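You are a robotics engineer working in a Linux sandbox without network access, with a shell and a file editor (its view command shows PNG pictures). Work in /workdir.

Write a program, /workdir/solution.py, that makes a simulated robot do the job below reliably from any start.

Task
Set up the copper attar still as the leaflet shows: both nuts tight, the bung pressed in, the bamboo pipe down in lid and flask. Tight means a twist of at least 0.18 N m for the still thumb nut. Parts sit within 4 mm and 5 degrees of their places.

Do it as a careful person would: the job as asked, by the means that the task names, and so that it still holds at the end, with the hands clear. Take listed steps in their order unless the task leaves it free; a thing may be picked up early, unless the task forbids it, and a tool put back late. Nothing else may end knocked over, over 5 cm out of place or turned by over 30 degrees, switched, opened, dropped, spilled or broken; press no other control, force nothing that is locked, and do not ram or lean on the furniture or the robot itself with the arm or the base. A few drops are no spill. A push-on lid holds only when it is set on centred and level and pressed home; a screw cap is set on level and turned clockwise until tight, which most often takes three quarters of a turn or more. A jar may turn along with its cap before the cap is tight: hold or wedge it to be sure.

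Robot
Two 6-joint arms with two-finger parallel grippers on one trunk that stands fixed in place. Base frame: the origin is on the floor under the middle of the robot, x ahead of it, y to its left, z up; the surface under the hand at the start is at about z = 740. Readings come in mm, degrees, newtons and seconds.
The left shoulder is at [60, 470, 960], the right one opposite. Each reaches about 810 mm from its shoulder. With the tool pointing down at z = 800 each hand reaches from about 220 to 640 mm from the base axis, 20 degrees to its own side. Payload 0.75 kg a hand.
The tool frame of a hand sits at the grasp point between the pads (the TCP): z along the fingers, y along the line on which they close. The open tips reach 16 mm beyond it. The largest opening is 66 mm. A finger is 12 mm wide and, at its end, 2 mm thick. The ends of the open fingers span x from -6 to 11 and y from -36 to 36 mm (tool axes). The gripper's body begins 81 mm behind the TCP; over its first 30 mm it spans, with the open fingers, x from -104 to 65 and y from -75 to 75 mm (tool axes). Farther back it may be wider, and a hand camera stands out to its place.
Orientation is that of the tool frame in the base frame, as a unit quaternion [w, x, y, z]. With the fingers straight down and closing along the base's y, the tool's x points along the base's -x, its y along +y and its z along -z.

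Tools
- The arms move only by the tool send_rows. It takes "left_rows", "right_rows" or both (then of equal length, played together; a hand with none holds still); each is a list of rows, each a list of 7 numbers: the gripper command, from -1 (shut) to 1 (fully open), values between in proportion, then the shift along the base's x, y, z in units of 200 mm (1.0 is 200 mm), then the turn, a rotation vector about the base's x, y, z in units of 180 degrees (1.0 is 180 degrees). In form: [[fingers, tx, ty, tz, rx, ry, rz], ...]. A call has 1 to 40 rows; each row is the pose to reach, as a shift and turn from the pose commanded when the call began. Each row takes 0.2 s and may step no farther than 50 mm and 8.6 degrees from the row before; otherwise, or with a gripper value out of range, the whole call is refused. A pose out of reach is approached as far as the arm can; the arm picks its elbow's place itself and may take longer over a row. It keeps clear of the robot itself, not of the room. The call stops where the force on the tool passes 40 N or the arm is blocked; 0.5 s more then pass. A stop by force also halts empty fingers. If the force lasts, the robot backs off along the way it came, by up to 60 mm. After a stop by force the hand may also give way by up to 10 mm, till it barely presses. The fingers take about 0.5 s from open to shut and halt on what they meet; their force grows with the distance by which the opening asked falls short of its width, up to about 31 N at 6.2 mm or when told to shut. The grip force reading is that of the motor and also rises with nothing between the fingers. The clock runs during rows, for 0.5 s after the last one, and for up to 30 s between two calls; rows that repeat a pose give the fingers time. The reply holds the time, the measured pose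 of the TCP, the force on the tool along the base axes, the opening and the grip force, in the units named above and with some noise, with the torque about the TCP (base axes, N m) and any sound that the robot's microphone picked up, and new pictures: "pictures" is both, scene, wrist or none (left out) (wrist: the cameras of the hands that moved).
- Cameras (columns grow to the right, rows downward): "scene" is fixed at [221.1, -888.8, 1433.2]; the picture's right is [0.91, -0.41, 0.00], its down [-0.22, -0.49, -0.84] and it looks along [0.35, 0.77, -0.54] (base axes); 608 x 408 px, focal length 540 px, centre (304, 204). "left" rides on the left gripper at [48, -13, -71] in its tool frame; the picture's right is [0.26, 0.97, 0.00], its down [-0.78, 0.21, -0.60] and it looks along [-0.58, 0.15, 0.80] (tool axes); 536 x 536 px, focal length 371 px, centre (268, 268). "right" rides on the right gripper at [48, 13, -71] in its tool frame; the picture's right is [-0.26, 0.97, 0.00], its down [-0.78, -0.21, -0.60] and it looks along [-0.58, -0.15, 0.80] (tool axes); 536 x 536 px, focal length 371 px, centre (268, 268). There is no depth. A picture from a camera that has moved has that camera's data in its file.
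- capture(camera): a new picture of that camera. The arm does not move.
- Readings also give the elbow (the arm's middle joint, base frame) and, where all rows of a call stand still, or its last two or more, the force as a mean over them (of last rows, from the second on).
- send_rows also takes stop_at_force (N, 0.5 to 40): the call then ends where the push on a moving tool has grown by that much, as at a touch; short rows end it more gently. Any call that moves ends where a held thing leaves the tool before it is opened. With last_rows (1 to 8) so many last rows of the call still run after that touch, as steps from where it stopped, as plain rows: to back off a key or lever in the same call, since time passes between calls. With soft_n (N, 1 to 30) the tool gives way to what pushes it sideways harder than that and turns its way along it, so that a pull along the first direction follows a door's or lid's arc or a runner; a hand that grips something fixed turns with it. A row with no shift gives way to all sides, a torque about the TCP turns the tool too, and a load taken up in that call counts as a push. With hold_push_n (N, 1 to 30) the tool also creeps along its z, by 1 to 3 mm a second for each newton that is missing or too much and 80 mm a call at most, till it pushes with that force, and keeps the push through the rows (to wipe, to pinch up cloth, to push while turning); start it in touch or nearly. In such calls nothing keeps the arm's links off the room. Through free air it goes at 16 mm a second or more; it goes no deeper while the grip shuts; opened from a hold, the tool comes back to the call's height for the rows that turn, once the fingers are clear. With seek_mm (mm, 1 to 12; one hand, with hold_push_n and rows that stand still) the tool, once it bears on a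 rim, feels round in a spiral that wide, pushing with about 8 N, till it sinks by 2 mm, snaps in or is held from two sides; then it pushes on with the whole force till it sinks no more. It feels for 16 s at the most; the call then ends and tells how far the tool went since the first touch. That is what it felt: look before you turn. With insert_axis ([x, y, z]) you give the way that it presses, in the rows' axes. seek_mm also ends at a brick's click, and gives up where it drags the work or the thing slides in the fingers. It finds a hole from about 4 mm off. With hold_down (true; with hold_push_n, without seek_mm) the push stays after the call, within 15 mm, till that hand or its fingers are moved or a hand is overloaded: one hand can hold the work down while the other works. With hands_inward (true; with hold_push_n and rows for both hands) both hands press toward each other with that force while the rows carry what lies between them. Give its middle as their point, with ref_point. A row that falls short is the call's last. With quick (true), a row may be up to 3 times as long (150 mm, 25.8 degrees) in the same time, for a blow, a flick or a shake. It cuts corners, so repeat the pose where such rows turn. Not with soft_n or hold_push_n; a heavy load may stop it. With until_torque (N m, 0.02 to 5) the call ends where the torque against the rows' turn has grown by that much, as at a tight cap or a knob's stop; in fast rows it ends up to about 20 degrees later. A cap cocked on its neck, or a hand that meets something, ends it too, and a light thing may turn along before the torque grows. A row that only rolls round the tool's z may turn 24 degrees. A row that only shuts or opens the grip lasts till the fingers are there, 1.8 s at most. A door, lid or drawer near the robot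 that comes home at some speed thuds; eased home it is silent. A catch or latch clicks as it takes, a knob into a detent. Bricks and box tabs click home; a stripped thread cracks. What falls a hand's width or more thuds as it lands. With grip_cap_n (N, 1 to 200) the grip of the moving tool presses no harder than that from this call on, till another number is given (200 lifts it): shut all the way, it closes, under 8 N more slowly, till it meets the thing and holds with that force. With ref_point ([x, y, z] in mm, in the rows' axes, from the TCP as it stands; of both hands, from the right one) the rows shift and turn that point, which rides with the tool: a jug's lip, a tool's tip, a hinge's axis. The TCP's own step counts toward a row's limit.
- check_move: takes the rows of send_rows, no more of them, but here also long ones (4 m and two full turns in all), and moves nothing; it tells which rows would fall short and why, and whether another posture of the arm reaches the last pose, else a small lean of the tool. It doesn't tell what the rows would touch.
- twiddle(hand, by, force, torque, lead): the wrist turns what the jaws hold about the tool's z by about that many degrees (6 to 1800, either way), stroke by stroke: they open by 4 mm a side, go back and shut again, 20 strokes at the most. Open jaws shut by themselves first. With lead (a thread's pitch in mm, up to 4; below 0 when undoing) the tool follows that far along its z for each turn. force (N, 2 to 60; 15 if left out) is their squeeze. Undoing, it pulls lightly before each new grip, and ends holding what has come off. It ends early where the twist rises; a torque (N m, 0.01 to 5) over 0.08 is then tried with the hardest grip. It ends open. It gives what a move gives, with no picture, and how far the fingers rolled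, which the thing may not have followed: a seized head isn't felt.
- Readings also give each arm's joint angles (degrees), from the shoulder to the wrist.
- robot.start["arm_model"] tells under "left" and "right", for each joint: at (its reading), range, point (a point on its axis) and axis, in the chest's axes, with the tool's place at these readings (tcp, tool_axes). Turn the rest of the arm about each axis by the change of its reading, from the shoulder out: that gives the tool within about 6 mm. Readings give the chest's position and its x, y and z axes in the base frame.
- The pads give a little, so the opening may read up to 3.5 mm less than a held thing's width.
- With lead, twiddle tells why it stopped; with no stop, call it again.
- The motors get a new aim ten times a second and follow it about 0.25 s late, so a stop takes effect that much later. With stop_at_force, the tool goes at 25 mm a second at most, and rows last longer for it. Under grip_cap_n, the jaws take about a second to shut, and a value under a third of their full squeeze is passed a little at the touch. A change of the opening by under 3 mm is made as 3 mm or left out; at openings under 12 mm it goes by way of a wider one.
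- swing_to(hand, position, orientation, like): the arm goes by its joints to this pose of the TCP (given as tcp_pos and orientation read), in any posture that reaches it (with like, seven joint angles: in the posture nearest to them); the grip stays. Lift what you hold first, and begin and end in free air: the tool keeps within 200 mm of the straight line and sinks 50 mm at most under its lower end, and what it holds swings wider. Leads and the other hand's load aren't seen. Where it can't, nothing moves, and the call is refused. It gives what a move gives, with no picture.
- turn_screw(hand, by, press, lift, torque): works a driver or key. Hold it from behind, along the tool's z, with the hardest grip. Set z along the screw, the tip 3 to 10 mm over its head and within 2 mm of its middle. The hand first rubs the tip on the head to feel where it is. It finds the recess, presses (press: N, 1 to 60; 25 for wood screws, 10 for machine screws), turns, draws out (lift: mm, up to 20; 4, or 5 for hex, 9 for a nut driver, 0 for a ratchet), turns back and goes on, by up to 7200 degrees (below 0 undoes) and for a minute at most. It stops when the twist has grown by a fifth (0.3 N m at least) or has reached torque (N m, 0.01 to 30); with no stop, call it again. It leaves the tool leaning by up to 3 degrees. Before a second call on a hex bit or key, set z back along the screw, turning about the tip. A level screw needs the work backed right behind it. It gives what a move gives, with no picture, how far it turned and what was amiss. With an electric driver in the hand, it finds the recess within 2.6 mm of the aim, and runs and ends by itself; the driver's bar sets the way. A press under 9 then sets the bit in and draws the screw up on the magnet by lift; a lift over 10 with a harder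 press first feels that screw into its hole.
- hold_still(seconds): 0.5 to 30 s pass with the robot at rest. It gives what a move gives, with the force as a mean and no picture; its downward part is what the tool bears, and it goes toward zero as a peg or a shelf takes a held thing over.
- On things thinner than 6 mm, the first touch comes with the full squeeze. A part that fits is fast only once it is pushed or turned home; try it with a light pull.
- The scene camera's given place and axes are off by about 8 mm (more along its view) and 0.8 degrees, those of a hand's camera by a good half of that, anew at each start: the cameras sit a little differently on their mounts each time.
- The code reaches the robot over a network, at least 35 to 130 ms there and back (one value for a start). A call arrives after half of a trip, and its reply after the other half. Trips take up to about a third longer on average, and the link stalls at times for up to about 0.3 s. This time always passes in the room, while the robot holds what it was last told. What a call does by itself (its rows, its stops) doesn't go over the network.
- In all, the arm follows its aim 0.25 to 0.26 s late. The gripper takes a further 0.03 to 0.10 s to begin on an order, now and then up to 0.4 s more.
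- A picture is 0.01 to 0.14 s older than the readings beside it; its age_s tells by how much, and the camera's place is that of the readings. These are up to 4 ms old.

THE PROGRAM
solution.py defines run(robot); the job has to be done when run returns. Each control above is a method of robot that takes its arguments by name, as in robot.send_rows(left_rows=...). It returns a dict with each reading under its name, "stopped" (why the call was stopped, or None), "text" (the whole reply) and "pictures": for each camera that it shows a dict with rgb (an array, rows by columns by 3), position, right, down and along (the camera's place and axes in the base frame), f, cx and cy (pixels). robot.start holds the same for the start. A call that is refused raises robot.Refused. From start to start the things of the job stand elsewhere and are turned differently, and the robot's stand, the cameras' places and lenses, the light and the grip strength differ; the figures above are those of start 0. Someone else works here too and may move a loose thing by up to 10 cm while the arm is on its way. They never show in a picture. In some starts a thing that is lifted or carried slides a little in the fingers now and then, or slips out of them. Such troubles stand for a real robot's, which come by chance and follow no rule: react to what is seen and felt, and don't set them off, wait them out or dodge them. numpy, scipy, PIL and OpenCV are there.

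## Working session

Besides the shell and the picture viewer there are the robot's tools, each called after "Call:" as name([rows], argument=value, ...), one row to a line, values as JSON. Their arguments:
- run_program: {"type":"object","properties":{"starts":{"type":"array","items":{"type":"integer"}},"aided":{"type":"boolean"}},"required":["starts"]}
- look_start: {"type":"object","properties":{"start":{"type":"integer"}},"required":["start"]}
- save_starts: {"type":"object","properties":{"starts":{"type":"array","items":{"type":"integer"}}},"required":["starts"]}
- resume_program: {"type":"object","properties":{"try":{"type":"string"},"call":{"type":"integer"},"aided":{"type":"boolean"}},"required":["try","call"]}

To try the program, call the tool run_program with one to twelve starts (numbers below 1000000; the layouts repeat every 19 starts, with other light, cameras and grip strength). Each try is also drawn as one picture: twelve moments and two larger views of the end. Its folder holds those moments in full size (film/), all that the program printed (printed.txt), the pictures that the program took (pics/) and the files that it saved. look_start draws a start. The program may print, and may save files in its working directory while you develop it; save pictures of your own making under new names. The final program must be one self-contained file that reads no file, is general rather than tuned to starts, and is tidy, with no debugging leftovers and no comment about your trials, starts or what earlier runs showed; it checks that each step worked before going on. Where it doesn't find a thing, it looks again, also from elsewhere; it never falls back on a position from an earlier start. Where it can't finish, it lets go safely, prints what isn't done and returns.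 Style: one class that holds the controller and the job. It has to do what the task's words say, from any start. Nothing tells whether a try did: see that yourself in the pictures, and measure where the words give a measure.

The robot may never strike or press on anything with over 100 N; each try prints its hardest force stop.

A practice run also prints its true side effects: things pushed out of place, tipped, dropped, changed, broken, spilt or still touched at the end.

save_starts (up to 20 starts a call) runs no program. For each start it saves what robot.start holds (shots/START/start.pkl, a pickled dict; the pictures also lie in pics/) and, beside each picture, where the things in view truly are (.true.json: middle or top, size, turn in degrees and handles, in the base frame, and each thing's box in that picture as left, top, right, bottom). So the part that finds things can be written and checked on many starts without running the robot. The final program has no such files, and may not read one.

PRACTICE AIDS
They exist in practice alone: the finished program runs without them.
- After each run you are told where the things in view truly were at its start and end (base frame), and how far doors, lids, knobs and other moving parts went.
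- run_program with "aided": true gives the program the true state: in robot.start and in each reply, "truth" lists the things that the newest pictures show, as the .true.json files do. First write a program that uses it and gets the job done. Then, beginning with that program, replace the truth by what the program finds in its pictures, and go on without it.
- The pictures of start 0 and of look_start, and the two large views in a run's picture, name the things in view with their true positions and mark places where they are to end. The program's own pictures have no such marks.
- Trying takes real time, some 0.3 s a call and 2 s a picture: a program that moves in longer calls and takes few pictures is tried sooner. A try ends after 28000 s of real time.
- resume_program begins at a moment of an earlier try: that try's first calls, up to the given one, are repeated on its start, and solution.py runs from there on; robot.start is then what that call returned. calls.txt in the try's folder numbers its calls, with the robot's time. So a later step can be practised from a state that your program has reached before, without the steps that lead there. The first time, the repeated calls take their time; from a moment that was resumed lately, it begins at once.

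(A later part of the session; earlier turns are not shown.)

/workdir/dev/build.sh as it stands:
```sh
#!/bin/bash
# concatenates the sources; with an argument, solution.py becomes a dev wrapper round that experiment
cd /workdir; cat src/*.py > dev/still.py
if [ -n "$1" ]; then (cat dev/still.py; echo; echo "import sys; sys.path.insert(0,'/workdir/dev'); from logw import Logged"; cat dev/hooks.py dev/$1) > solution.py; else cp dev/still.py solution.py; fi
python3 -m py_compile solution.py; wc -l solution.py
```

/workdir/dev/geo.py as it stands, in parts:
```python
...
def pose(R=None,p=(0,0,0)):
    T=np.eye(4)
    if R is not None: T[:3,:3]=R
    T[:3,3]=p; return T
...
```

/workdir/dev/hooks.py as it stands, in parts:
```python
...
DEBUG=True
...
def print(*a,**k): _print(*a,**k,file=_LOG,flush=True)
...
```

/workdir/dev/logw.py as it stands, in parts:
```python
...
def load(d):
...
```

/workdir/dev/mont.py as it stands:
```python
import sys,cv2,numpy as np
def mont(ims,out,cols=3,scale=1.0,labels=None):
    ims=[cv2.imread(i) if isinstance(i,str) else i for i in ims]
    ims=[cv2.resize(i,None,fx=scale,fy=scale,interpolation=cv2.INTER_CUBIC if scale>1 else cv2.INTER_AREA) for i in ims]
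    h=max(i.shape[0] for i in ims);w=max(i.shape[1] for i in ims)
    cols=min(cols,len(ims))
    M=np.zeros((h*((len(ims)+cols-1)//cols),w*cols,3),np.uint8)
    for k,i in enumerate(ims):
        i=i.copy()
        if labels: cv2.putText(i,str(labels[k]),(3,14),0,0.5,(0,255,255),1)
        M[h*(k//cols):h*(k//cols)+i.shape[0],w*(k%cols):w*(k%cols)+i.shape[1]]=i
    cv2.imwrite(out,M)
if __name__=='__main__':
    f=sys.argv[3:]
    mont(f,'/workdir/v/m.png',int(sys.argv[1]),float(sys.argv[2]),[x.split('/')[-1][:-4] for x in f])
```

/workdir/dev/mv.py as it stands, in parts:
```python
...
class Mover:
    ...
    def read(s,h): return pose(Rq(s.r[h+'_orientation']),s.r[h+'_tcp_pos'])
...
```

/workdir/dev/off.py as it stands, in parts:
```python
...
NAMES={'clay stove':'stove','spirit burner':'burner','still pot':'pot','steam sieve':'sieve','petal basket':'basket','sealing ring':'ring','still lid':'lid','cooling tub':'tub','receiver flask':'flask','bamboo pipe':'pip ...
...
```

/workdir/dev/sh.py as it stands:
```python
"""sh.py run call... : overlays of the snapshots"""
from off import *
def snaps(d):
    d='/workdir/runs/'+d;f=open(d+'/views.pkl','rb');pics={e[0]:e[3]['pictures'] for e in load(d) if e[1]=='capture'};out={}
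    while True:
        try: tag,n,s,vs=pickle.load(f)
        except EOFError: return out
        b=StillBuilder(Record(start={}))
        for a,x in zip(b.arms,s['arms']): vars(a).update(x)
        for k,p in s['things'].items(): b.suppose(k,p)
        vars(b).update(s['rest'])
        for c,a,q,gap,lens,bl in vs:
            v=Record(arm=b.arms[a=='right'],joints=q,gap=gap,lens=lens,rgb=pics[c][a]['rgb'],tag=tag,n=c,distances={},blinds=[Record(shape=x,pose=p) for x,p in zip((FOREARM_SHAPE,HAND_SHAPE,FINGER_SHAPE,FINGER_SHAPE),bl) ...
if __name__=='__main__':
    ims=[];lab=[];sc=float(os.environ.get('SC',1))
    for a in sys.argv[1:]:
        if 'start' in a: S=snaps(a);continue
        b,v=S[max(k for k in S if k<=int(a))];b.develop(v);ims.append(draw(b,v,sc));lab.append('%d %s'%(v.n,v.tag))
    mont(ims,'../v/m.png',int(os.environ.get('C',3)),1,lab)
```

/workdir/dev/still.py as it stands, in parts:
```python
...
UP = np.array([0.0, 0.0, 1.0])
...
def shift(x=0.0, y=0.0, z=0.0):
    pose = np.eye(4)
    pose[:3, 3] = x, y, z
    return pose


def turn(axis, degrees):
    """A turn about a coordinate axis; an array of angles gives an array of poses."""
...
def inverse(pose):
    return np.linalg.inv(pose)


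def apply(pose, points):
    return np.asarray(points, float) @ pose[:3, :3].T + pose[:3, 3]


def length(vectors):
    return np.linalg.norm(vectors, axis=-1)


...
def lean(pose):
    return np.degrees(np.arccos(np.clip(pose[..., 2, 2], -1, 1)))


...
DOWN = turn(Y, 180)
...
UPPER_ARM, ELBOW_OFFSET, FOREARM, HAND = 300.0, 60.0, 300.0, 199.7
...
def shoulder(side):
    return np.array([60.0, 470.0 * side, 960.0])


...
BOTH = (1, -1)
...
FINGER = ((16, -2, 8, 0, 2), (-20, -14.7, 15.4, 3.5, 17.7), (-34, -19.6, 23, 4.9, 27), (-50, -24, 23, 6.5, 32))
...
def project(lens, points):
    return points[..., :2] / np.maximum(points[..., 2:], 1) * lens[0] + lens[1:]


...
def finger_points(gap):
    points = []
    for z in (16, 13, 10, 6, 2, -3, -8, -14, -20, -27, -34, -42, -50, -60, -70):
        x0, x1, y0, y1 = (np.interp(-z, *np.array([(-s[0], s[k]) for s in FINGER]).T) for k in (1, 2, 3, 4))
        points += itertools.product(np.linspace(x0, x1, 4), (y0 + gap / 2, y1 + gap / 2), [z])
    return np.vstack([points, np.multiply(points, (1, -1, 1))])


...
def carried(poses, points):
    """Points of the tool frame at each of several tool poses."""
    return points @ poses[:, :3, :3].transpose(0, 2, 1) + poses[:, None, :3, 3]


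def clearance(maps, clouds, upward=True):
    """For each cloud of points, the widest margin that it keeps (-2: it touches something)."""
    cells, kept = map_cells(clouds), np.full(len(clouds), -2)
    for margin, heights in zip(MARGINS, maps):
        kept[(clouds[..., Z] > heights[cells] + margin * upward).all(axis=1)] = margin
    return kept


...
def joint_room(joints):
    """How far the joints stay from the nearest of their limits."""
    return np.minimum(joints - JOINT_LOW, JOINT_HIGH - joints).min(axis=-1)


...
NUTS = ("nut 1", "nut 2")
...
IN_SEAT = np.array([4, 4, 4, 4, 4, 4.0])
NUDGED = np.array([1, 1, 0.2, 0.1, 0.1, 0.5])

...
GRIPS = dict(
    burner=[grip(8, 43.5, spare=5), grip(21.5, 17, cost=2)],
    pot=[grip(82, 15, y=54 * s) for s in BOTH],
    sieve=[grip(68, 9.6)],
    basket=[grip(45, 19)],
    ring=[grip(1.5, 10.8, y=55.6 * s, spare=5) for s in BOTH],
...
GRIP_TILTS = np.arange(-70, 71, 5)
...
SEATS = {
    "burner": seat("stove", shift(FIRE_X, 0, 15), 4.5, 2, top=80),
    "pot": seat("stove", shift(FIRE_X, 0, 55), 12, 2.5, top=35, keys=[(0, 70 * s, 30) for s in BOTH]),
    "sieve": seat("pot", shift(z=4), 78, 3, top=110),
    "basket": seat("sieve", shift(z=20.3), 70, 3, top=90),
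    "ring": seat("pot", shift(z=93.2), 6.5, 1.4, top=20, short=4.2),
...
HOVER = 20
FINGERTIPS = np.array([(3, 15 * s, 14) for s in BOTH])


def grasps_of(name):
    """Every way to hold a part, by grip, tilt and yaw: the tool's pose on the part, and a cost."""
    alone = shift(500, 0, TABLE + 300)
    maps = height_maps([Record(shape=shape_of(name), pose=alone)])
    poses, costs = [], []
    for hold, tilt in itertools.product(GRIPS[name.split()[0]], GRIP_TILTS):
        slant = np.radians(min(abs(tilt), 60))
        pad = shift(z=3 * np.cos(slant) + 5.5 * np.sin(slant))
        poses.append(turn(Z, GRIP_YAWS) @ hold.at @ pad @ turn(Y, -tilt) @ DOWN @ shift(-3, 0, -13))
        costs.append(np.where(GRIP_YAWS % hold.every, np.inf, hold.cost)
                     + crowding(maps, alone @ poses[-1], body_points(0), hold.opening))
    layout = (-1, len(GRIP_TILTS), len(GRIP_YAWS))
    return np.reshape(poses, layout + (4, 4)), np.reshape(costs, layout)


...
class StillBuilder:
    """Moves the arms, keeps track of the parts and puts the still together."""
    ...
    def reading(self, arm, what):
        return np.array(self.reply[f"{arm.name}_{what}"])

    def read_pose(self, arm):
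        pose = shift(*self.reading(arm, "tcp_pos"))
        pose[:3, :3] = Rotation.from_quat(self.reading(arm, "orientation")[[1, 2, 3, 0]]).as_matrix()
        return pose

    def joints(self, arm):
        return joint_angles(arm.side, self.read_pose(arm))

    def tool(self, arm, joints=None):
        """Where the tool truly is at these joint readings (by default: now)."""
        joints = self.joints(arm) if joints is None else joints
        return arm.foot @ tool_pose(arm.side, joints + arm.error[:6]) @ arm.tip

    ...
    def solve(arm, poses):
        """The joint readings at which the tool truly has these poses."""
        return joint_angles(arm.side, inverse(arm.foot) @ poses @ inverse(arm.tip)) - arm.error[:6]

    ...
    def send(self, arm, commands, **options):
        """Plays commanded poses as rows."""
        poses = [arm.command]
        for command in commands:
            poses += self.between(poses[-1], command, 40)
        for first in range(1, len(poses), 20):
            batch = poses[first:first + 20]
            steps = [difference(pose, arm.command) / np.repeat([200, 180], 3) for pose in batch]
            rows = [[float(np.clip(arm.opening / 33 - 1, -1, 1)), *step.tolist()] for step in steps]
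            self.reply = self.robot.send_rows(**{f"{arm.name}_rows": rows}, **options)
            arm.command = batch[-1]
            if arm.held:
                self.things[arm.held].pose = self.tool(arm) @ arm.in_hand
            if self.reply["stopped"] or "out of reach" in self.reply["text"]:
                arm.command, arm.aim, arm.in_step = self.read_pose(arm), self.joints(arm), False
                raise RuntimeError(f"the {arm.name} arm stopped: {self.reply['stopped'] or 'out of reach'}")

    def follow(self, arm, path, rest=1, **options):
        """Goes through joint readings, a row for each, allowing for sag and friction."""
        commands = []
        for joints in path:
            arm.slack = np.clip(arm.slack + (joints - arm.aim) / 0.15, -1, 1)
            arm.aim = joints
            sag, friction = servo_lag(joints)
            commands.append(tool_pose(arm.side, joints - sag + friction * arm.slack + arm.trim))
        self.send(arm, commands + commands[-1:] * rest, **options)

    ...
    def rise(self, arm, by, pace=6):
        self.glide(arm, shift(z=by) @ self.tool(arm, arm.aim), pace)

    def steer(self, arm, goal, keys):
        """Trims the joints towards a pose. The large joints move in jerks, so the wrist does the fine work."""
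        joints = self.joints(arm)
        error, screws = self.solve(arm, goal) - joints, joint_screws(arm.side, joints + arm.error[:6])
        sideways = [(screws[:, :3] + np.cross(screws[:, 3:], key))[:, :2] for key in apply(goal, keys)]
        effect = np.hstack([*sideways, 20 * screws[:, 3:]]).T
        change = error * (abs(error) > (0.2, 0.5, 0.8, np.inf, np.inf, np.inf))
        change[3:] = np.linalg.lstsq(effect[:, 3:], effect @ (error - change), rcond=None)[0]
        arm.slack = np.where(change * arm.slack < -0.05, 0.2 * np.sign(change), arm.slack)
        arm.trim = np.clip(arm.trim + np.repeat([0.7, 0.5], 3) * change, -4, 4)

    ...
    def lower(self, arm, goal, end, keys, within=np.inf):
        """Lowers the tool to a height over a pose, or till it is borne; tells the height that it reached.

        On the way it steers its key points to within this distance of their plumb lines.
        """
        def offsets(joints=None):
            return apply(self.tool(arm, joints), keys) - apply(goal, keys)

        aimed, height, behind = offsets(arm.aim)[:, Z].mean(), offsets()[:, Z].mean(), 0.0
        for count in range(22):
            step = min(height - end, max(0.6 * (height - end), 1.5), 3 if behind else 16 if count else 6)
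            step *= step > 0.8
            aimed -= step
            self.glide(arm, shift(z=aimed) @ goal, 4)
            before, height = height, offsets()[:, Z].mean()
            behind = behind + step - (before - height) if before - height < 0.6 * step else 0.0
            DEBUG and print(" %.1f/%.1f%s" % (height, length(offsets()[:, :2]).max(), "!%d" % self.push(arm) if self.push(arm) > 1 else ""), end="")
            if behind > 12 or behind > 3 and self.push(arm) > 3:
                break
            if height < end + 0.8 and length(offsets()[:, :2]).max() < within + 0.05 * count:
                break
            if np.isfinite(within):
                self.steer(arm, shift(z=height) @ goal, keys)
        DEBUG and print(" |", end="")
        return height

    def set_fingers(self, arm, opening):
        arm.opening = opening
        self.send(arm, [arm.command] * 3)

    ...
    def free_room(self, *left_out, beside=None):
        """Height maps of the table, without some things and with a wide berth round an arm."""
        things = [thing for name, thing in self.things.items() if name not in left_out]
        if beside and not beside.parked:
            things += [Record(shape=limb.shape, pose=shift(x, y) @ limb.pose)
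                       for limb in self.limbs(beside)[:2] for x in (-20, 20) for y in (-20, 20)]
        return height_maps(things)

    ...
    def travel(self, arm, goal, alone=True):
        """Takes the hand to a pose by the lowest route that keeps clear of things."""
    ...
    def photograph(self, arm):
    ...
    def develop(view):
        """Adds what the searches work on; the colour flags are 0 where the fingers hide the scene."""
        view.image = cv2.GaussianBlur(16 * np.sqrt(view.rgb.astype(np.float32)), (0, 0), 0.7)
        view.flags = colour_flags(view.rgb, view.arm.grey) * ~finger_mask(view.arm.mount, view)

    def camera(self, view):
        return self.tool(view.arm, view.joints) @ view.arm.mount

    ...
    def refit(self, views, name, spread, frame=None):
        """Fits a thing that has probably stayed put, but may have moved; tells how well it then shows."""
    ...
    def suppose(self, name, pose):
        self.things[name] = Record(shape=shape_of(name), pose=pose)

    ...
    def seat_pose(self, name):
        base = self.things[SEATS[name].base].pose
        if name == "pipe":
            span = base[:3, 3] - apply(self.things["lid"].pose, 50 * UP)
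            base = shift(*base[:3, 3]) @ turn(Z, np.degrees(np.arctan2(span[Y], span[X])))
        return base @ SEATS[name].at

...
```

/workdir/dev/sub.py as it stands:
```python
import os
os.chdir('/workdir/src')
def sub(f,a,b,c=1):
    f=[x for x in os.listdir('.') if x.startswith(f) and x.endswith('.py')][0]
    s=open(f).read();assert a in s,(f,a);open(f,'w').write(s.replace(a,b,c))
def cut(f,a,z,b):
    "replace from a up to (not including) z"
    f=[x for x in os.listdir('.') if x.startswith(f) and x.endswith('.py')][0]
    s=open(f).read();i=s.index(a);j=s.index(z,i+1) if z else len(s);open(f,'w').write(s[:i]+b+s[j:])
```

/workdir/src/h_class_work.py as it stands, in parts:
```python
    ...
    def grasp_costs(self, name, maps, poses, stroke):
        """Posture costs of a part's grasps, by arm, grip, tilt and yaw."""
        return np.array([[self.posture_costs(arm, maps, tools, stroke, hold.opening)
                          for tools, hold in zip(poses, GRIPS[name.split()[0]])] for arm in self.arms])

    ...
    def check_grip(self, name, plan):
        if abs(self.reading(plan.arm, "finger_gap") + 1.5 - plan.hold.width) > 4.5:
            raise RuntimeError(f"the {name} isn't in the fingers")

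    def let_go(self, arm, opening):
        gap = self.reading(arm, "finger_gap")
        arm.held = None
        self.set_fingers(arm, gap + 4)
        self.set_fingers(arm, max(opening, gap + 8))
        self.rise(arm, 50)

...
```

View /workdir/v/m.png

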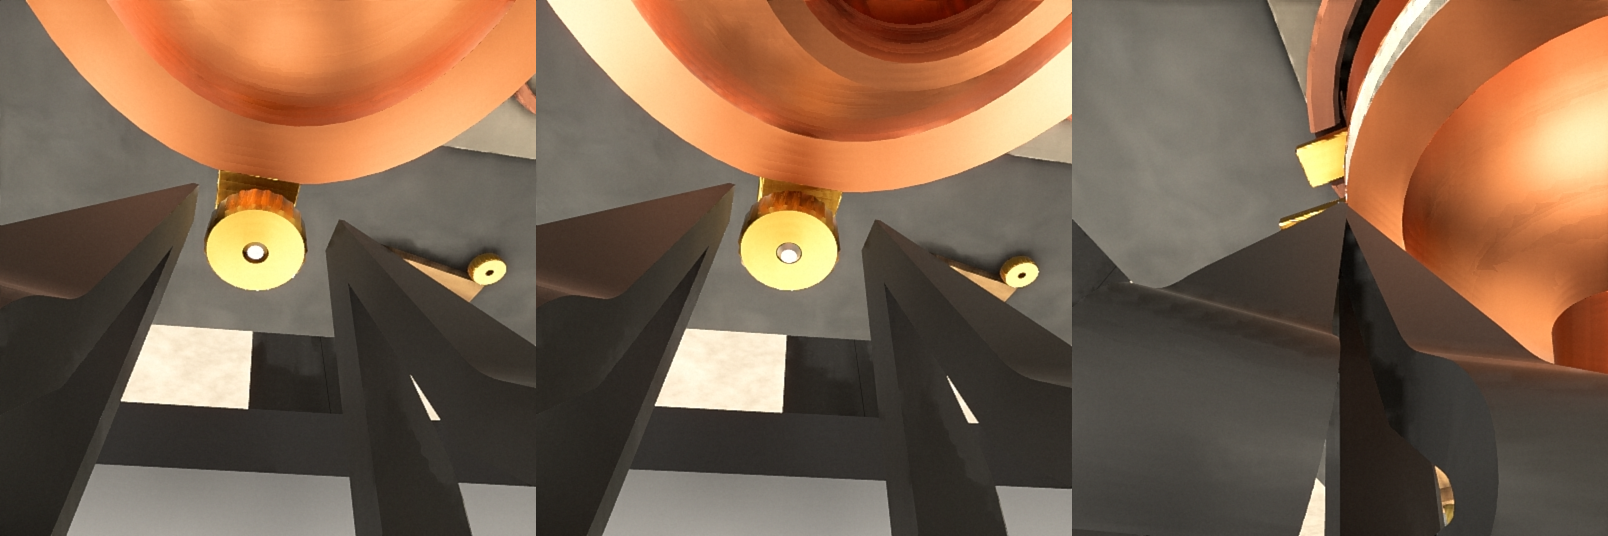

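```bash
cd /workdir/dev; export OMP_NUM_THREADS=1; cat lay.py; python3 - <<'E'
from sub import *
sub('e_','turn(Y, -tilt) @ DOWN @ shift(-3, 0, -13)','turn(Y, -tilt) @ HANGING')
sub('e_','FINGERTIPS = np.array([(3, 15 * s, 14) for s in BOTH])\n','''FINGERTIPS = np.array([(3, 15 * s, 14) for s in BOTH])
HANGING = turn(Y, -0.8) @ DOWN @ shift(-3, 0, -13)  # the tool, with its wrist plumb over its pads
PITCH, TIGHT = 1.0, 0.3
''')
sub('f_','''        change = error * (abs(error) > (0.2, 0.5, 0.8, np.inf, np.inf, np.inf))
''','''        reaches = [length((apply(pose, -HAND * UP) - shoulder(arm.side))[:2]) for pose in (goal, self.tool(arm))]
        change = error * np.repeat([abs(error[0]) > 0.2, np.ptp(reaches) > 2.5, 0], [1, 2, 3])
''')
cut('f_','            step = min(height - end, max','            aimed -= step','''            step = min(height - end, max(0.6 * (height - end), 1.5), 3 if behind else 16 if count else 6)
            step *= not -2.5 < step < 0.8
''')
sub('f_','if before - height < 0.6 * step else 0.0','if before - height < 0.6 * step and step > 0 else 0.0')
sub('f_','if height < end + 0.8 and length','if -2.5 < height - end < 0.8 and length')
cut('f_','''            if self.reply["stopped"] or "out of reach"''','    def follow','''            if self.reply["stopped"] or "out of reach" in self.reply["text"]:
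                reason = self.reply["stopped"] or "out of reach"
                arm.command, arm.aim, arm.in_step = self.read_pose(arm), self.joints(arm), False
                arm.held = None if "left the tool" in reason else arm.held
                raise RuntimeError(f"the {arm.name} arm stopped: {reason}")

''')
s=open('h_class_work.py').read().rstrip('\n')+'''

    def stroke_for(self, name):
        """The arm and the grasps of a nut on its stud, in turning order, that make the best stroke."""
        grasps, own = grasps_of(name)
        poses = shift(*self.things[name].pose[:3, 3]) @ grasps
        costs, options = own + self.grasp_costs(name, self.free_room(name), poses, 10), []
        for side, _, tilt, first in np.argwhere(np.isfinite(costs)):
            order = first - np.arange(28)
            steps = abs(np.diff(self.solve(self.arms[side], poses[0, tilt, order]), axis=0)).max(axis=1)
            worst = np.maximum.accumulate(costs[side, 0, tilt, order] + np.r_[0, np.where(steps > 20, np.inf, 0)])
            total = worst[1:] + 80 / np.arange(1, len(order))
            options.append((total.min(), self.arms[side], grasps[0, tilt, order[:total.argmin() + 2]]))
        cost, *choice = min(options, key=lambda option: option[0], default=[np.inf])
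        if np.isinf(cost):
            raise RuntimeError(f"no hand can turn the {name}")
        return choice

    def screw(self, name, turns):
        """Turns a nut clockwise, stroke by stroke, by so many turns; tells whether it came tight first."""
        arm, stroke = self.stroke_for(name)
        nut, plan = self.things[name], Record(arm=arm, hold=GRIPS["nut"][0])
        arm.opening = 44
        self.travel(arm, shift(*nut.pose[:3, 3] + 25 * UP) @ stroke[0])
        while turns > 0.05:
            self.refit([self.photograph(arm)], name, ON_STUD)
            poses = shift(*nut.pose[:3, 3]) @ stroke[:1 + int(np.ceil(36 * turns))]
            self.lower(arm, poses[0], 0, FINGERTIPS, 1.3)
            self.set_fingers(arm, 0)
            self.check_grip(name, plan)
            try:
                self.follow(arm, self.solve(arm, poses[1:]), until_torque=TIGHT)
            except RuntimeError:
                DEBUG and print(self.reply["stopped"], self.reading(arm, "torque"))
                self.let_go(arm, 44)
                return True
            DEBUG and print(" end", np.round(self.tool(arm)[:3, 3] - poses[-1][:3, 3], 1), self.reading(arm, "torque")[Z], np.round(nut.pose[:3, 3], 1))
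            turns -= (len(poses) - 1) / 36
            self.set_fingers(arm, 44)
            self.follow(arm, self.solve(arm, poses[-2::-1]))
        self.rise(arm, 40)
        return False

'''
open('h_class_work.py','w').write(s)
sub('e_','NUDGED = ','ON_STUD = np.array([3, 3, 2, 1, 1, 0.0])\nNUDGED = ')
E
./build.sh; cat t9.py | head -30
```

```text
import json,sys
sys.path.insert(0,'/workdir/dev')
from models0 import NAMES
for s in range(19):
    out={}
    for c in ('scene','left','right'):
        for t in json.load(open(f'/workdir/shots/{s}/pics/000_{c}.true.json'))['things']:
            n=NAMES.get(t['name'],t['name'][:7])
            k=(n,round(t['centre'][0]),round(t['centre'][1]))
            out[k]=t
    print(s,' '.join('%s(%d,%d%s)'%(*k,(',y%d'%t['yaw'] if k[0] in('stove','pot','lid','pipe','pegs') or 'leaf' in t['name'] else ',z%d'%t['centre'][2] if k[0]=='nut' else '')) for k,t in sorted(out.items()) if k[0]!='rack'))
1533 solution.py
from ba2 import *
V,TR,DM=pickle.load(open('ba3.pkl','rb'));SH={n:build(n,DM[n]) for n in DM}
A={};G={}
for v in V[::2]:
    rgb=cv2.GaussianBlur(v.rgb.astype(np.float32),(0,0),1);mx=rgb.max(2);sat=1-rgb.min(2)/(mx+1)
    g=np.median(rgb[(sat<.3)&(mx>30)&(mx<150)&~v.mask],0);G.setdefault((v.st,v.h),[]).append(g)
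    hsv=cv2.cvtColor(rgb/g,cv2.COLOR_RGB2HSV)
    yy,xx=np.mgrid[2:536:6,2:536:6];ok=~v.mask[yy,xx];yy,xx=yy[ok],xx[ok]
    d=unit(np.c_[(xx-v.K[1])/v.K[0],(yy-v.K[2])/v.K[0],np.ones(len(xx))]);ns=list(TR[v.st])
    Z=np.array([first_hit(SH[kind(n)],(inv(TR[v.st][n])@v.C)[:3,3],d@(inv(TR[v.st][n])@v.C)[:3,:3].T) for n in ns])
    for i,n in enumerate(ns):
        m=(Z.argmin(0)==i)&np.isfinite(Z[i]);A.setdefault(kind(n),[]).append(hsv[yy[m],xx[m]])
for n,l in A.items():
    x=np.vstack(l);x[:,0]=(x[:,0]+60)%360-60;p=np.percentile(x,[5,25,50,75,95],axis=0)
    print(n,'H',p[:,0].round(0),'S',p[:,1].round(2),'V',p[:,2].round(1))
print([np.median(g,0).round(0).tolist() for g in G.values()])
```

```bash
cd /workdir/dev; export OMP_NUM_THREADS=1; cat > n1.py <<'E'
from off import *
import json
def layout(s):
    out={}
    for c in ('scene','left','right'):
        for t in json.load(open(f'/workdir/shots/{s}/pics/000_{c}.true.json'))['things']:
            if t['name'] in NAMES: out[NAMES[t['name']],round(t['centre'][0]),round(t['centre'][1])]=t
    return [(k[0],t) for k,t in out.items()]
if __name__=='__main__':
  for s in range(19):
    b=StillBuilder(Record(start={}))
    t=[t for n,t in layout(s) if n=='stove'][0]
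    b.suppose('stove',shift(*t['centre'][:2],740)@turn(Z,t['yaw']))
    for n in list(SEATS)[:8]: b.suppose(n,b.seat_pose(n))
    o=[];t0=time.time()
    for n in NUTS:
        a,st=b.stroke_for(n);q=b.solve(a,shift(*b.things[n].pose[:3,3])@st)
        o.append('%s %s tilt %.0f sweep %d j3 %.0f-%.0f j2 %.0f'%(b.things[n].pose[:2,3].round(),a.name,lean(st[0]@DOWN),10*len(st)-10,q[:,2].min(),q[:,2].max(),np.ptp(q[:,1])))
    print(s,' | '.join(o),'%.1f'%(time.time()-t0))
E
python3 n1.py
```

```text
0 [625.  86.] left tilt 51 sweep 20 j3 39-61 j2 12 | [480.  94.] left tilt 1 sweep 270 j3 40-40 j2 0 1.2
1 [626. 154.] left tilt 26 sweep 40 j3 38-47 j2 5 | [480. 154.] left tilt 1 sweep 270 j3 61-61 j2 0 0.8
2 [489.  28.] left tilt 21 sweep 90 j3 40-54 j2 8 | [343.  28.] left tilt 6 sweep 270 j3 54-69 j2 8 0.9
3 [603. 116.] left tilt 26 sweep 70 j3 32-47 j2 8 | [457. 111.] left tilt 6 sweep 270 j3 48-65 j2 9 0.7
4 [572. 130.] left tilt 21 sweep 90 j3 40-55 j2 8 | [426. 132.] left tilt 1 sweep 270 j3 72-72 j2 0 0.8
5 [648. 150.] left tilt 31 sweep 40 j3 34-45 j2 6 | [503. 158.] left tilt 1 sweep 270 j3 53-53 j2 0 0.7
6 [538.  85.] left tilt 21 sweep 90 j3 37-55 j2 10 | [392.  85.] left tilt 1 sweep 270 j3 68-68 j2 0 0.8
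7 [575.  52.] left tilt 44 sweep 30 j3 38-67 j2 15 | [429.  47.] left tilt 1 sweep 270 j3 42-42 j2 0 0.8
8 [588.  35.] left tilt 56 sweep 30 j3 34-69 j2 18 | [442.  35.] left tilt 16 sweep 140 j3 42-62 j2 11 0.7
9 [538.  85.] left tilt 21 sweep 90 j3 37-55 j2 10 | [392.  85.] left tilt 1 sweep 270 j3 68-68 j2 0 0.8
10 [615.  35.] left tilt 56 sweep 20 j3 36-60 j2 12 | [469.  37.] left tilt 26 sweep 130 j3 42-71 j2 16 0.6
11 [507.  24.] left tilt 21 sweep 70 j3 35-45 j2 6 | [362.  32.] left tilt 1 sweep 270 j3 58-58 j2 0 0.8
12 [542. -32.] right tilt 26 sweep 60 j3 33-45 j2 6 | [397. -40.] right tilt 1 sweep 270 j3 51-51 j2 0 0.8
13 [538.  85.] left tilt 21 sweep 90 j3 37-55 j2 10 | [392.  85.] left tilt 1 sweep 270 j3 68-68 j2 0 0.8
14 [583.  90.] left tilt 34 sweep 40 j3 32-64 j2 17 | [438.  75.] left tilt 6 sweep 270 j3 41-60 j2 11 0.7
15 [461. -84.] right tilt 1 sweep 270 j3 45-45 j2 0 | [606. -71.] right tilt 41 sweep 30 j3 31-58 j2 14 0.7
16 [545.  81.] left tilt 21 sweep 80 j3 39-51 j2 7 | [399.  76.] left tilt 6 sweep 270 j3 56-71 j2 8 0.8
17 [507. -24.] right tilt 21 sweep 70 j3 35-46 j2 6 | [361. -26.] right tilt 1 sweep 270 j3 56-56 j2 0 0.8
18 [682. 134.] left tilt 39 sweep 10 j3 37-42 j2 3 | [537. 142.] left tilt 11 sweep 140 j3 35-54 j2 10 0.6
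```

```bash
cd /workdir/dev; export OMP_NUM_THREADS=1; cat > n2.py <<'E'
from n1 import *
for s in map(int,sys.argv[1:]):
    b=StillBuilder(Record(start={}))
    t=[t for n,t in layout(s) if n=='stove'][0]
    b.suppose('stove',shift(*t['centre'][:2],740)@turn(Z,t['yaw']))
    for n in list(SEATS)[:8]: b.suppose(n,b.seat_pose(n))
    n=max(NUTS,key=lambda n:b.things[n].pose[0,3]);p=b.things[n].pose[:3,3];a=b.arms[int(p[1]<0)]
    G,own=grasps_of(n);P=(shift(*p)@G)[0];q=b.solve(a,P);maps=b.free_room(n)
    print(s,p.round(),'dist %.0f'%length((p-shoulder(a.side))[:2]))
    for i,tilt in enumerate(GRIP_TILTS):
        cb=clearance(maps,carried(P[i],a.body));cf=clearance(maps,carried(P[i],finger_points(35.5)),False)
        row=''.join(' ' if q[i,k,2]<13 else '.' if q[i,k,2]<27 else 'B' if cb[k]<0 else 'F' if cf[k]<0 else '5' if q[i,k,4]<14 else '6' if abs(q[i,k,5])>170 else '4' if abs(q[i,k,3])>165 else '2' if q[i,k,1]>68 else 'b' if cb[k]<4 else 'f' if cf[k]<2 else '#' for k in range(36))
        if row.strip(): print('%4d'%tilt,row[9:]+row[:9])
E
python3 n2.py 0 10 18; python3 - <<'E'
import pickle
s=pickle.load(open('/workdir/shots/0/start.pkl','rb'))
m=s['arm_model']['left']
print({k:v for k,v in m.items()} if isinstance(m,dict) else m)
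E
```

```text
0 [625.  86. 899.] dist 683
 -70 #FFFFBBBBBBB                        
 -65 ##FFFBBBBBBB                        
 -60 .#FFFFBBBBBB                        
 -55  ##FFFFBBBB.                        
 -50  ##FFFFBBBB                         
 -45  ###FFFFbbF                         
 -40   ##FFFF##.                         
 -35   .#F66###                          
 -30    .FF6#.                           
  30                      .F###.         
  35                     .#FFbbbb        
  40                     ##FFFbBB.       
  45                    ##fFFFBBBb       
  50                    ###FFBBBBB       
  55                    ##FFFBBBBB.      
  60                   .#fFBBBBBBBB      
  65                   ##FBBBBBBBBB      
  70                   ##FBBBBBBBBB      
10 [615.  35. 899.] dist 706
 -70 .fFFFBBBBBB                         
 -65  #FFFFBBBBB                         
 -60  #FFFFFBBB.                         
 -55  ##FFFFBBB                          
 -50  .#fFFFBBB                          
 -45   ##FFFFF.                          
 -40   .#FFFF#                           
 -35     .F#.                            
  35                       .F#.          
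  40                     .#FFFFB         
  45                     ##FFFBB.        
  50                    .##FFBBBB        
  55                    ##fFFBBBB        
  60                    ##FBBBBBB.       
  65                    #FBBBBBBBB       
  70                   .#FBBBBBBBB       
18 [682. 134. 899.] dist 707
 -70  .FFFBBBBBBB                        
 -65   FFFFBBBBBB                        
 -60   FFFFBBBBB.                        
 -55   fFFFFBBBB                         
 -50   .FFFFBBBB                         
 -45    fFFFFbb.                         
 -40     FFFf#.                          
 -35      .6#                            
  35                        .b.          
  40                       fFFbB.        
  45                      fFFBBBB.       
  50                     .fFFFBBBB       
  55                     #FFBBBBBB       
  60                     fFBBBBBBB.      
  65                     FBBBBBBBBB      
  70                    .FBBBBBBBBB      
{'at': [50.09, 7.67, 0.0, 72.54, -0.02, 101.07, 49.84], 'range': [[-175.0, 175.0], [-104.0, 70.0], [0.0, 0.0], [2.0, 178.0], [-175.0, 175.0], [-105.0, 126.0], [-175.0, 175.0]], 'point': [[60.0, 470.0, -48.1], [60.0, 470.0, 0.0], [60.0, 470.0, 0.0], [123.5, 394.0, 289.4], [250.0, 242.9, 323.4], [313.2, 167.3, 340.4], [311.7, 169.1, 235.7]], 'axis': [[0.0, 0.0, -1.0], [0.7671, 0.6416, 0.0], [0.0, 0.0, 0.0], [0.7671, 0.6416, 0.0], [-0.6322, 0.7559, -0.1701], [0.767, 0.6416, 0.0003], [0.014, -0.0173, 0.9998]], 'slides': [False, False, False, False, False, False, False], 'tcp': [310.5, 170.7, 140.7], 'tool_axes': [[-0.9999, 0.0035, 0.0133], [0.0037, 0.9998, 0.0172], [-0.0133, 0.0173, -0.9998]]}
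```

```bash
cd /workdir/dev; export OMP_NUM_THREADS=1; cat > n3.py <<'E'
from n1 import *
for s in map(int,sys.argv[1:]):
    b=StillBuilder(Record(start={}))
    t=[t for n,t in layout(s) if n=='stove'][0]
    b.suppose('stove',shift(*t['centre'][:2],740)@turn(Z,t['yaw']))
    for n in list(SEATS)[:8]: b.suppose(n,b.seat_pose(n))
    n=max(NUTS,key=lambda n:b.things[n].pose[0,3]);p=b.things[n].pose[:3,3];a=b.arms[int(p[1]<0)]
    maps=b.free_room(n)
    print(s,p.round(),'dist %.0f'%length((p-shoulder(a.side))[:2]))
    for beta in (0,5,10,15,20,25):
      o=[]
      for tilt in (-50,-45,-40,-35,25,30,35,40,45,50,55):
        best=0
        for sg in BOTH:
            sl=np.radians(abs(tilt));rho=np.degrees(np.arcsin(np.clip(np.sin(np.radians(beta*sg))/np.sin(sl),-1,1)))
            P=shift(*p)@turn(Z,np.arange(-90,630,2.5))@shift(z=12)@turn(Y,-tilt)@turn(Z,rho)@HANGING
            q=b.solve(a,P);ok=(joint_room(q+(0,0,2,0,0,0))>0)
            ok[ok]=(clearance(maps,carried(P[ok],a.body))>=2)&(clearance(maps,carried(P[ok],finger_points(33)),False)>=0)
            run=0
            for k in ok: run=(run+1)*k;best=max(best,run)
        o.append('%d:%3.0f'%(tilt,max(best-1,0)*2.5))
      print('  beta',beta,*o)
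E
python3 n3.py 0 1 5 8 10 15 18
```

```text
0 [625.  86. 899.] dist 683
  beta 0 -50: 20 -45: 22 -40: 20 -35: 18 25:  0 30: 32 35: 10 40: 18 45: 22 50: 28 55: 20
  beta 5 -50: 25 -45: 20 -40: 20 -35: 32 25:  0 30: 42 35: 32 40: 18 45: 22 50: 25 55: 30
  beta 10 -50: 25 -45: 20 -40: 22 -35: 38 25:  0 30: 42 35: 52 40: 20 45: 22 50: 25 55: 28
  beta 15 -50: 22 -45: 18 -40: 32 -35: 38 25:  0 30: 42 35: 48 40: 38 45: 22 50: 22 55: 25
  beta 20 -50: 20 -45: 28 -40: 35 -35: 40 25:  0 30: 42 35: 62 40: 38 45: 38 50: 20 55: 25
  beta 25 -50: 10 -45: 22 -40: 35 -35: 35 25:  0 30: 42 35: 42 40: 40 45: 35 50: 18 55:  0
1 [626. 154. 899.] dist 648
  beta 0 -50: 30 -45: 32 -40: 30 -35: 28 25: 80 30: 60 35: 28 40: 32 45: 32 50: 38 55: 28
  beta 5 -50: 35 -45: 35 -40: 32 -35: 35 25: 80 30: 72 35: 32 40: 32 45: 35 50: 35 55: 35
  beta 10 -50: 35 -45: 32 -40: 35 -35: 35 25: 80 30: 98 35: 70 40: 35 45: 35 50: 35 55: 35
  beta 15 -50: 32 -45: 30 -40: 40 -35: 35 25: 78 30: 90 35: 65 40: 52 45: 32 50: 32 55: 35
  beta 20 -50: 30 -45: 45 -40: 38 -35: 35 25: 68 30: 82 35: 58 40: 52 45: 50 50: 30 55: 32
  beta 25 -50:  2 -45: 18 -40: 25 -35: 25 25: 40 30: 72 35: 58 40: 38 45: 22 50:  0 55:  0
5 [648. 150. 899.] dist 670
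  beta 0 -50: 20 -45: 22 -40: 20 -35: 25 25: 32 30: 48 35: 15 40: 20 45: 20 50: 22 55: 18
  beta 5 -50: 22 -45: 20 -40: 22 -35: 32 25: 32 30: 55 35: 30 40: 20 45: 22 50: 22 55: 25
  beta 10 -50: 22 -45: 20 -40: 22 -35: 32 25: 32 30: 68 35: 58 40: 22 45: 22 50: 22 55: 25
  beta 15 -50: 20 -45: 20 -40: 30 -35: 32 25: 32 30: 68 35: 45 40: 42 45: 22 50: 20 55: 22
  beta 20 -50: 18 -45: 32 -40: 28 -35: 35 25: 32 30: 62 35: 45 40: 42 45: 38 50: 18 55: 20
  beta 25 -50: 15 -45: 28 -40: 28 -35: 28 25: 12 30: 52 35: 42 40: 45 45: 35 50: 18 55:  0
8 [588.  35. 899.] dist 684
  beta 0 -50: 30 -45: 30 -40: 25 -35: 20 25:  0 30: 20 35: 18 40: 28 45: 30 50: 35 55: 28
  beta 5 -50: 32 -45: 28 -40: 28 -35: 30 25:  0 30: 40 35: 28 40: 28 45: 30 50: 35 55: 38
  beta 10 -50: 32 -45: 28 -40: 30 -35: 38 25:  0 30: 40 35: 60 40: 28 45: 30 50: 32 55: 35
  beta 15 -50: 30 -45: 28 -40: 40 -35: 45 25:  0 30: 40 35: 55 40: 48 45: 30 50: 30 55: 35
  beta 20 -50: 28 -45: 28 -40: 42 -35: 48 25:  0 30: 40 35: 45 40: 48 45: 48 50: 28 55: 32
  beta 25 -50:  5 -45: 30 -40: 42 -35: 48 25:  0 30: 40 35: 55 40: 45 45: 32 50:  8 55:  0
10 [615.  35. 899.] dist 706
  beta 0 -50: 18 -45: 18 -40: 12 -35:  0 25:  0 30:  0 35:  8 40: 12 45: 20 50: 22 55: 18
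  beta 5 -50: 22 -45: 18 -40: 12 -35: 10 25:  0 30:  0 35: 20 40: 12 45: 20 50: 22 55: 25
  beta 10 -50: 20 -45: 15 -40: 15 -35: 18 25:  0 30:  0 35: 28 40: 15 45: 20 50: 20 55: 25
  beta 15 -50: 20 -45: 18 -40: 35 -35: 25 25:  0 30:  0 35: 28 40: 32 45: 18 50: 18 55: 22
  beta 20 -50: 18 -45: 15 -40: 40 -35: 28 25:  0 30:  0 35: 28 40: 35 45: 35 50: 18 55: 20
  beta 25 -50:  0 -45: 28 -40: 42 -35: 28 25:  0 30:  0 35: 28 40: 35 45: 28 50:  2 55:  0
15 [606. -71. 899.] dist 676
  beta 0 -50: 25 -45: 25 -40: 22 -35: 20 25:  0 30: 38 35: 15 40: 22 45: 22 50: 30 55: 20
  beta 5 -50: 28 -45: 22 -40: 25 -35: 38 25:  0 30: 58 35: 30 40: 22 45: 25 50: 28 55: 30
  beta 10 -50: 28 -45: 22 -40: 28 -35: 38 25:  0 30: 58 35: 58 40: 25 45: 25 50: 28 55: 28
  beta 15 -50: 25 -45: 22 -40: 35 -35: 38 25:  0 30: 58 35: 45 40: 45 45: 22 50: 25 55: 25
  beta 20 -50: 22 -45: 30 -40: 32 -35: 40 25:  0 30: 58 35: 45 40: 45 45: 42 50: 22 55: 25
  beta 25 -50:  5 -45: 20 -40: 35 -35: 32 25:  0 30: 52 35: 48 40: 45 45: 28 50:  8 55:  0
18 [682. 134. 899.] dist 707
  beta 0 -50:  5 -45:  5 -40: 12 -35:  0 25:  0 30:  0 35:  2 40:  0 45:  2 50:  8 55:  5
  beta 5 -50:  8 -45:  2 -40: 18 -35:  8 25:  0 30:  0 35: 22 40:  5 45:  5 50:  8 55: 12
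  beta 10 -50:  8 -45:  5 -40: 20 -35: 15 25:  0 30:  0 35: 22 40:  8 45:  5 50:  8 55: 12
  beta 15 -50:  5 -45:  5 -40: 28 -35: 22 25:  0 30:  0 35: 12 40: 20 45:  5 50:  5 55: 10
  beta 20 -50:  2 -45: 12 -40: 30 -35: 22 25:  0 30:  0 35: 12 40: 20 45: 20 50:  2 55:  8
  beta 25 -50: 12 -45: 18 -40: 32 -35: 15 25:  0 30:  0 35: 10 40: 22 45: 22 50: 18 55:  0
```

```bash
cd /workdir/dev; export OMP_NUM_THREADS=1; cat > n4.py <<'E'
from sh import *
ims=[];lab=[]
for d,ns in (('022_start0',(93,)),('018_start0',(25,134,226))):
    S=snaps(d)
    for n in ns:
        b,v=S[n];b.develop(v);im=cv2.resize(v.rgb[...,::-1],None,fx=1.5,fy=1.5,interpolation=cv2.INTER_CUBIC)
        im=(255*(im/255.)**0.6).astype(np.uint8)
        for f in v.blinds[2:]:
            P=np.array([[(x0,y0,z),(x1,y0,z),(x1,y1,z),(x0,y1,z)] for z,x0,x1,y0,y1 in FINGER],float)
            uv=(project(v.lens,apply(inverse(b.camera(v))@f.pose,P))+.5)*1.5-.5
            for q in uv.reshape(-1,2): cv2.circle(im,tuple(int(x) for x in q),2,(0,255,0),-1)
        ims.append(im[:560]);lab.append(str(n))
mont(ims,'../v/m.png',2,1,lab)
E
python3 n4.py
```

```text
(no output)
```

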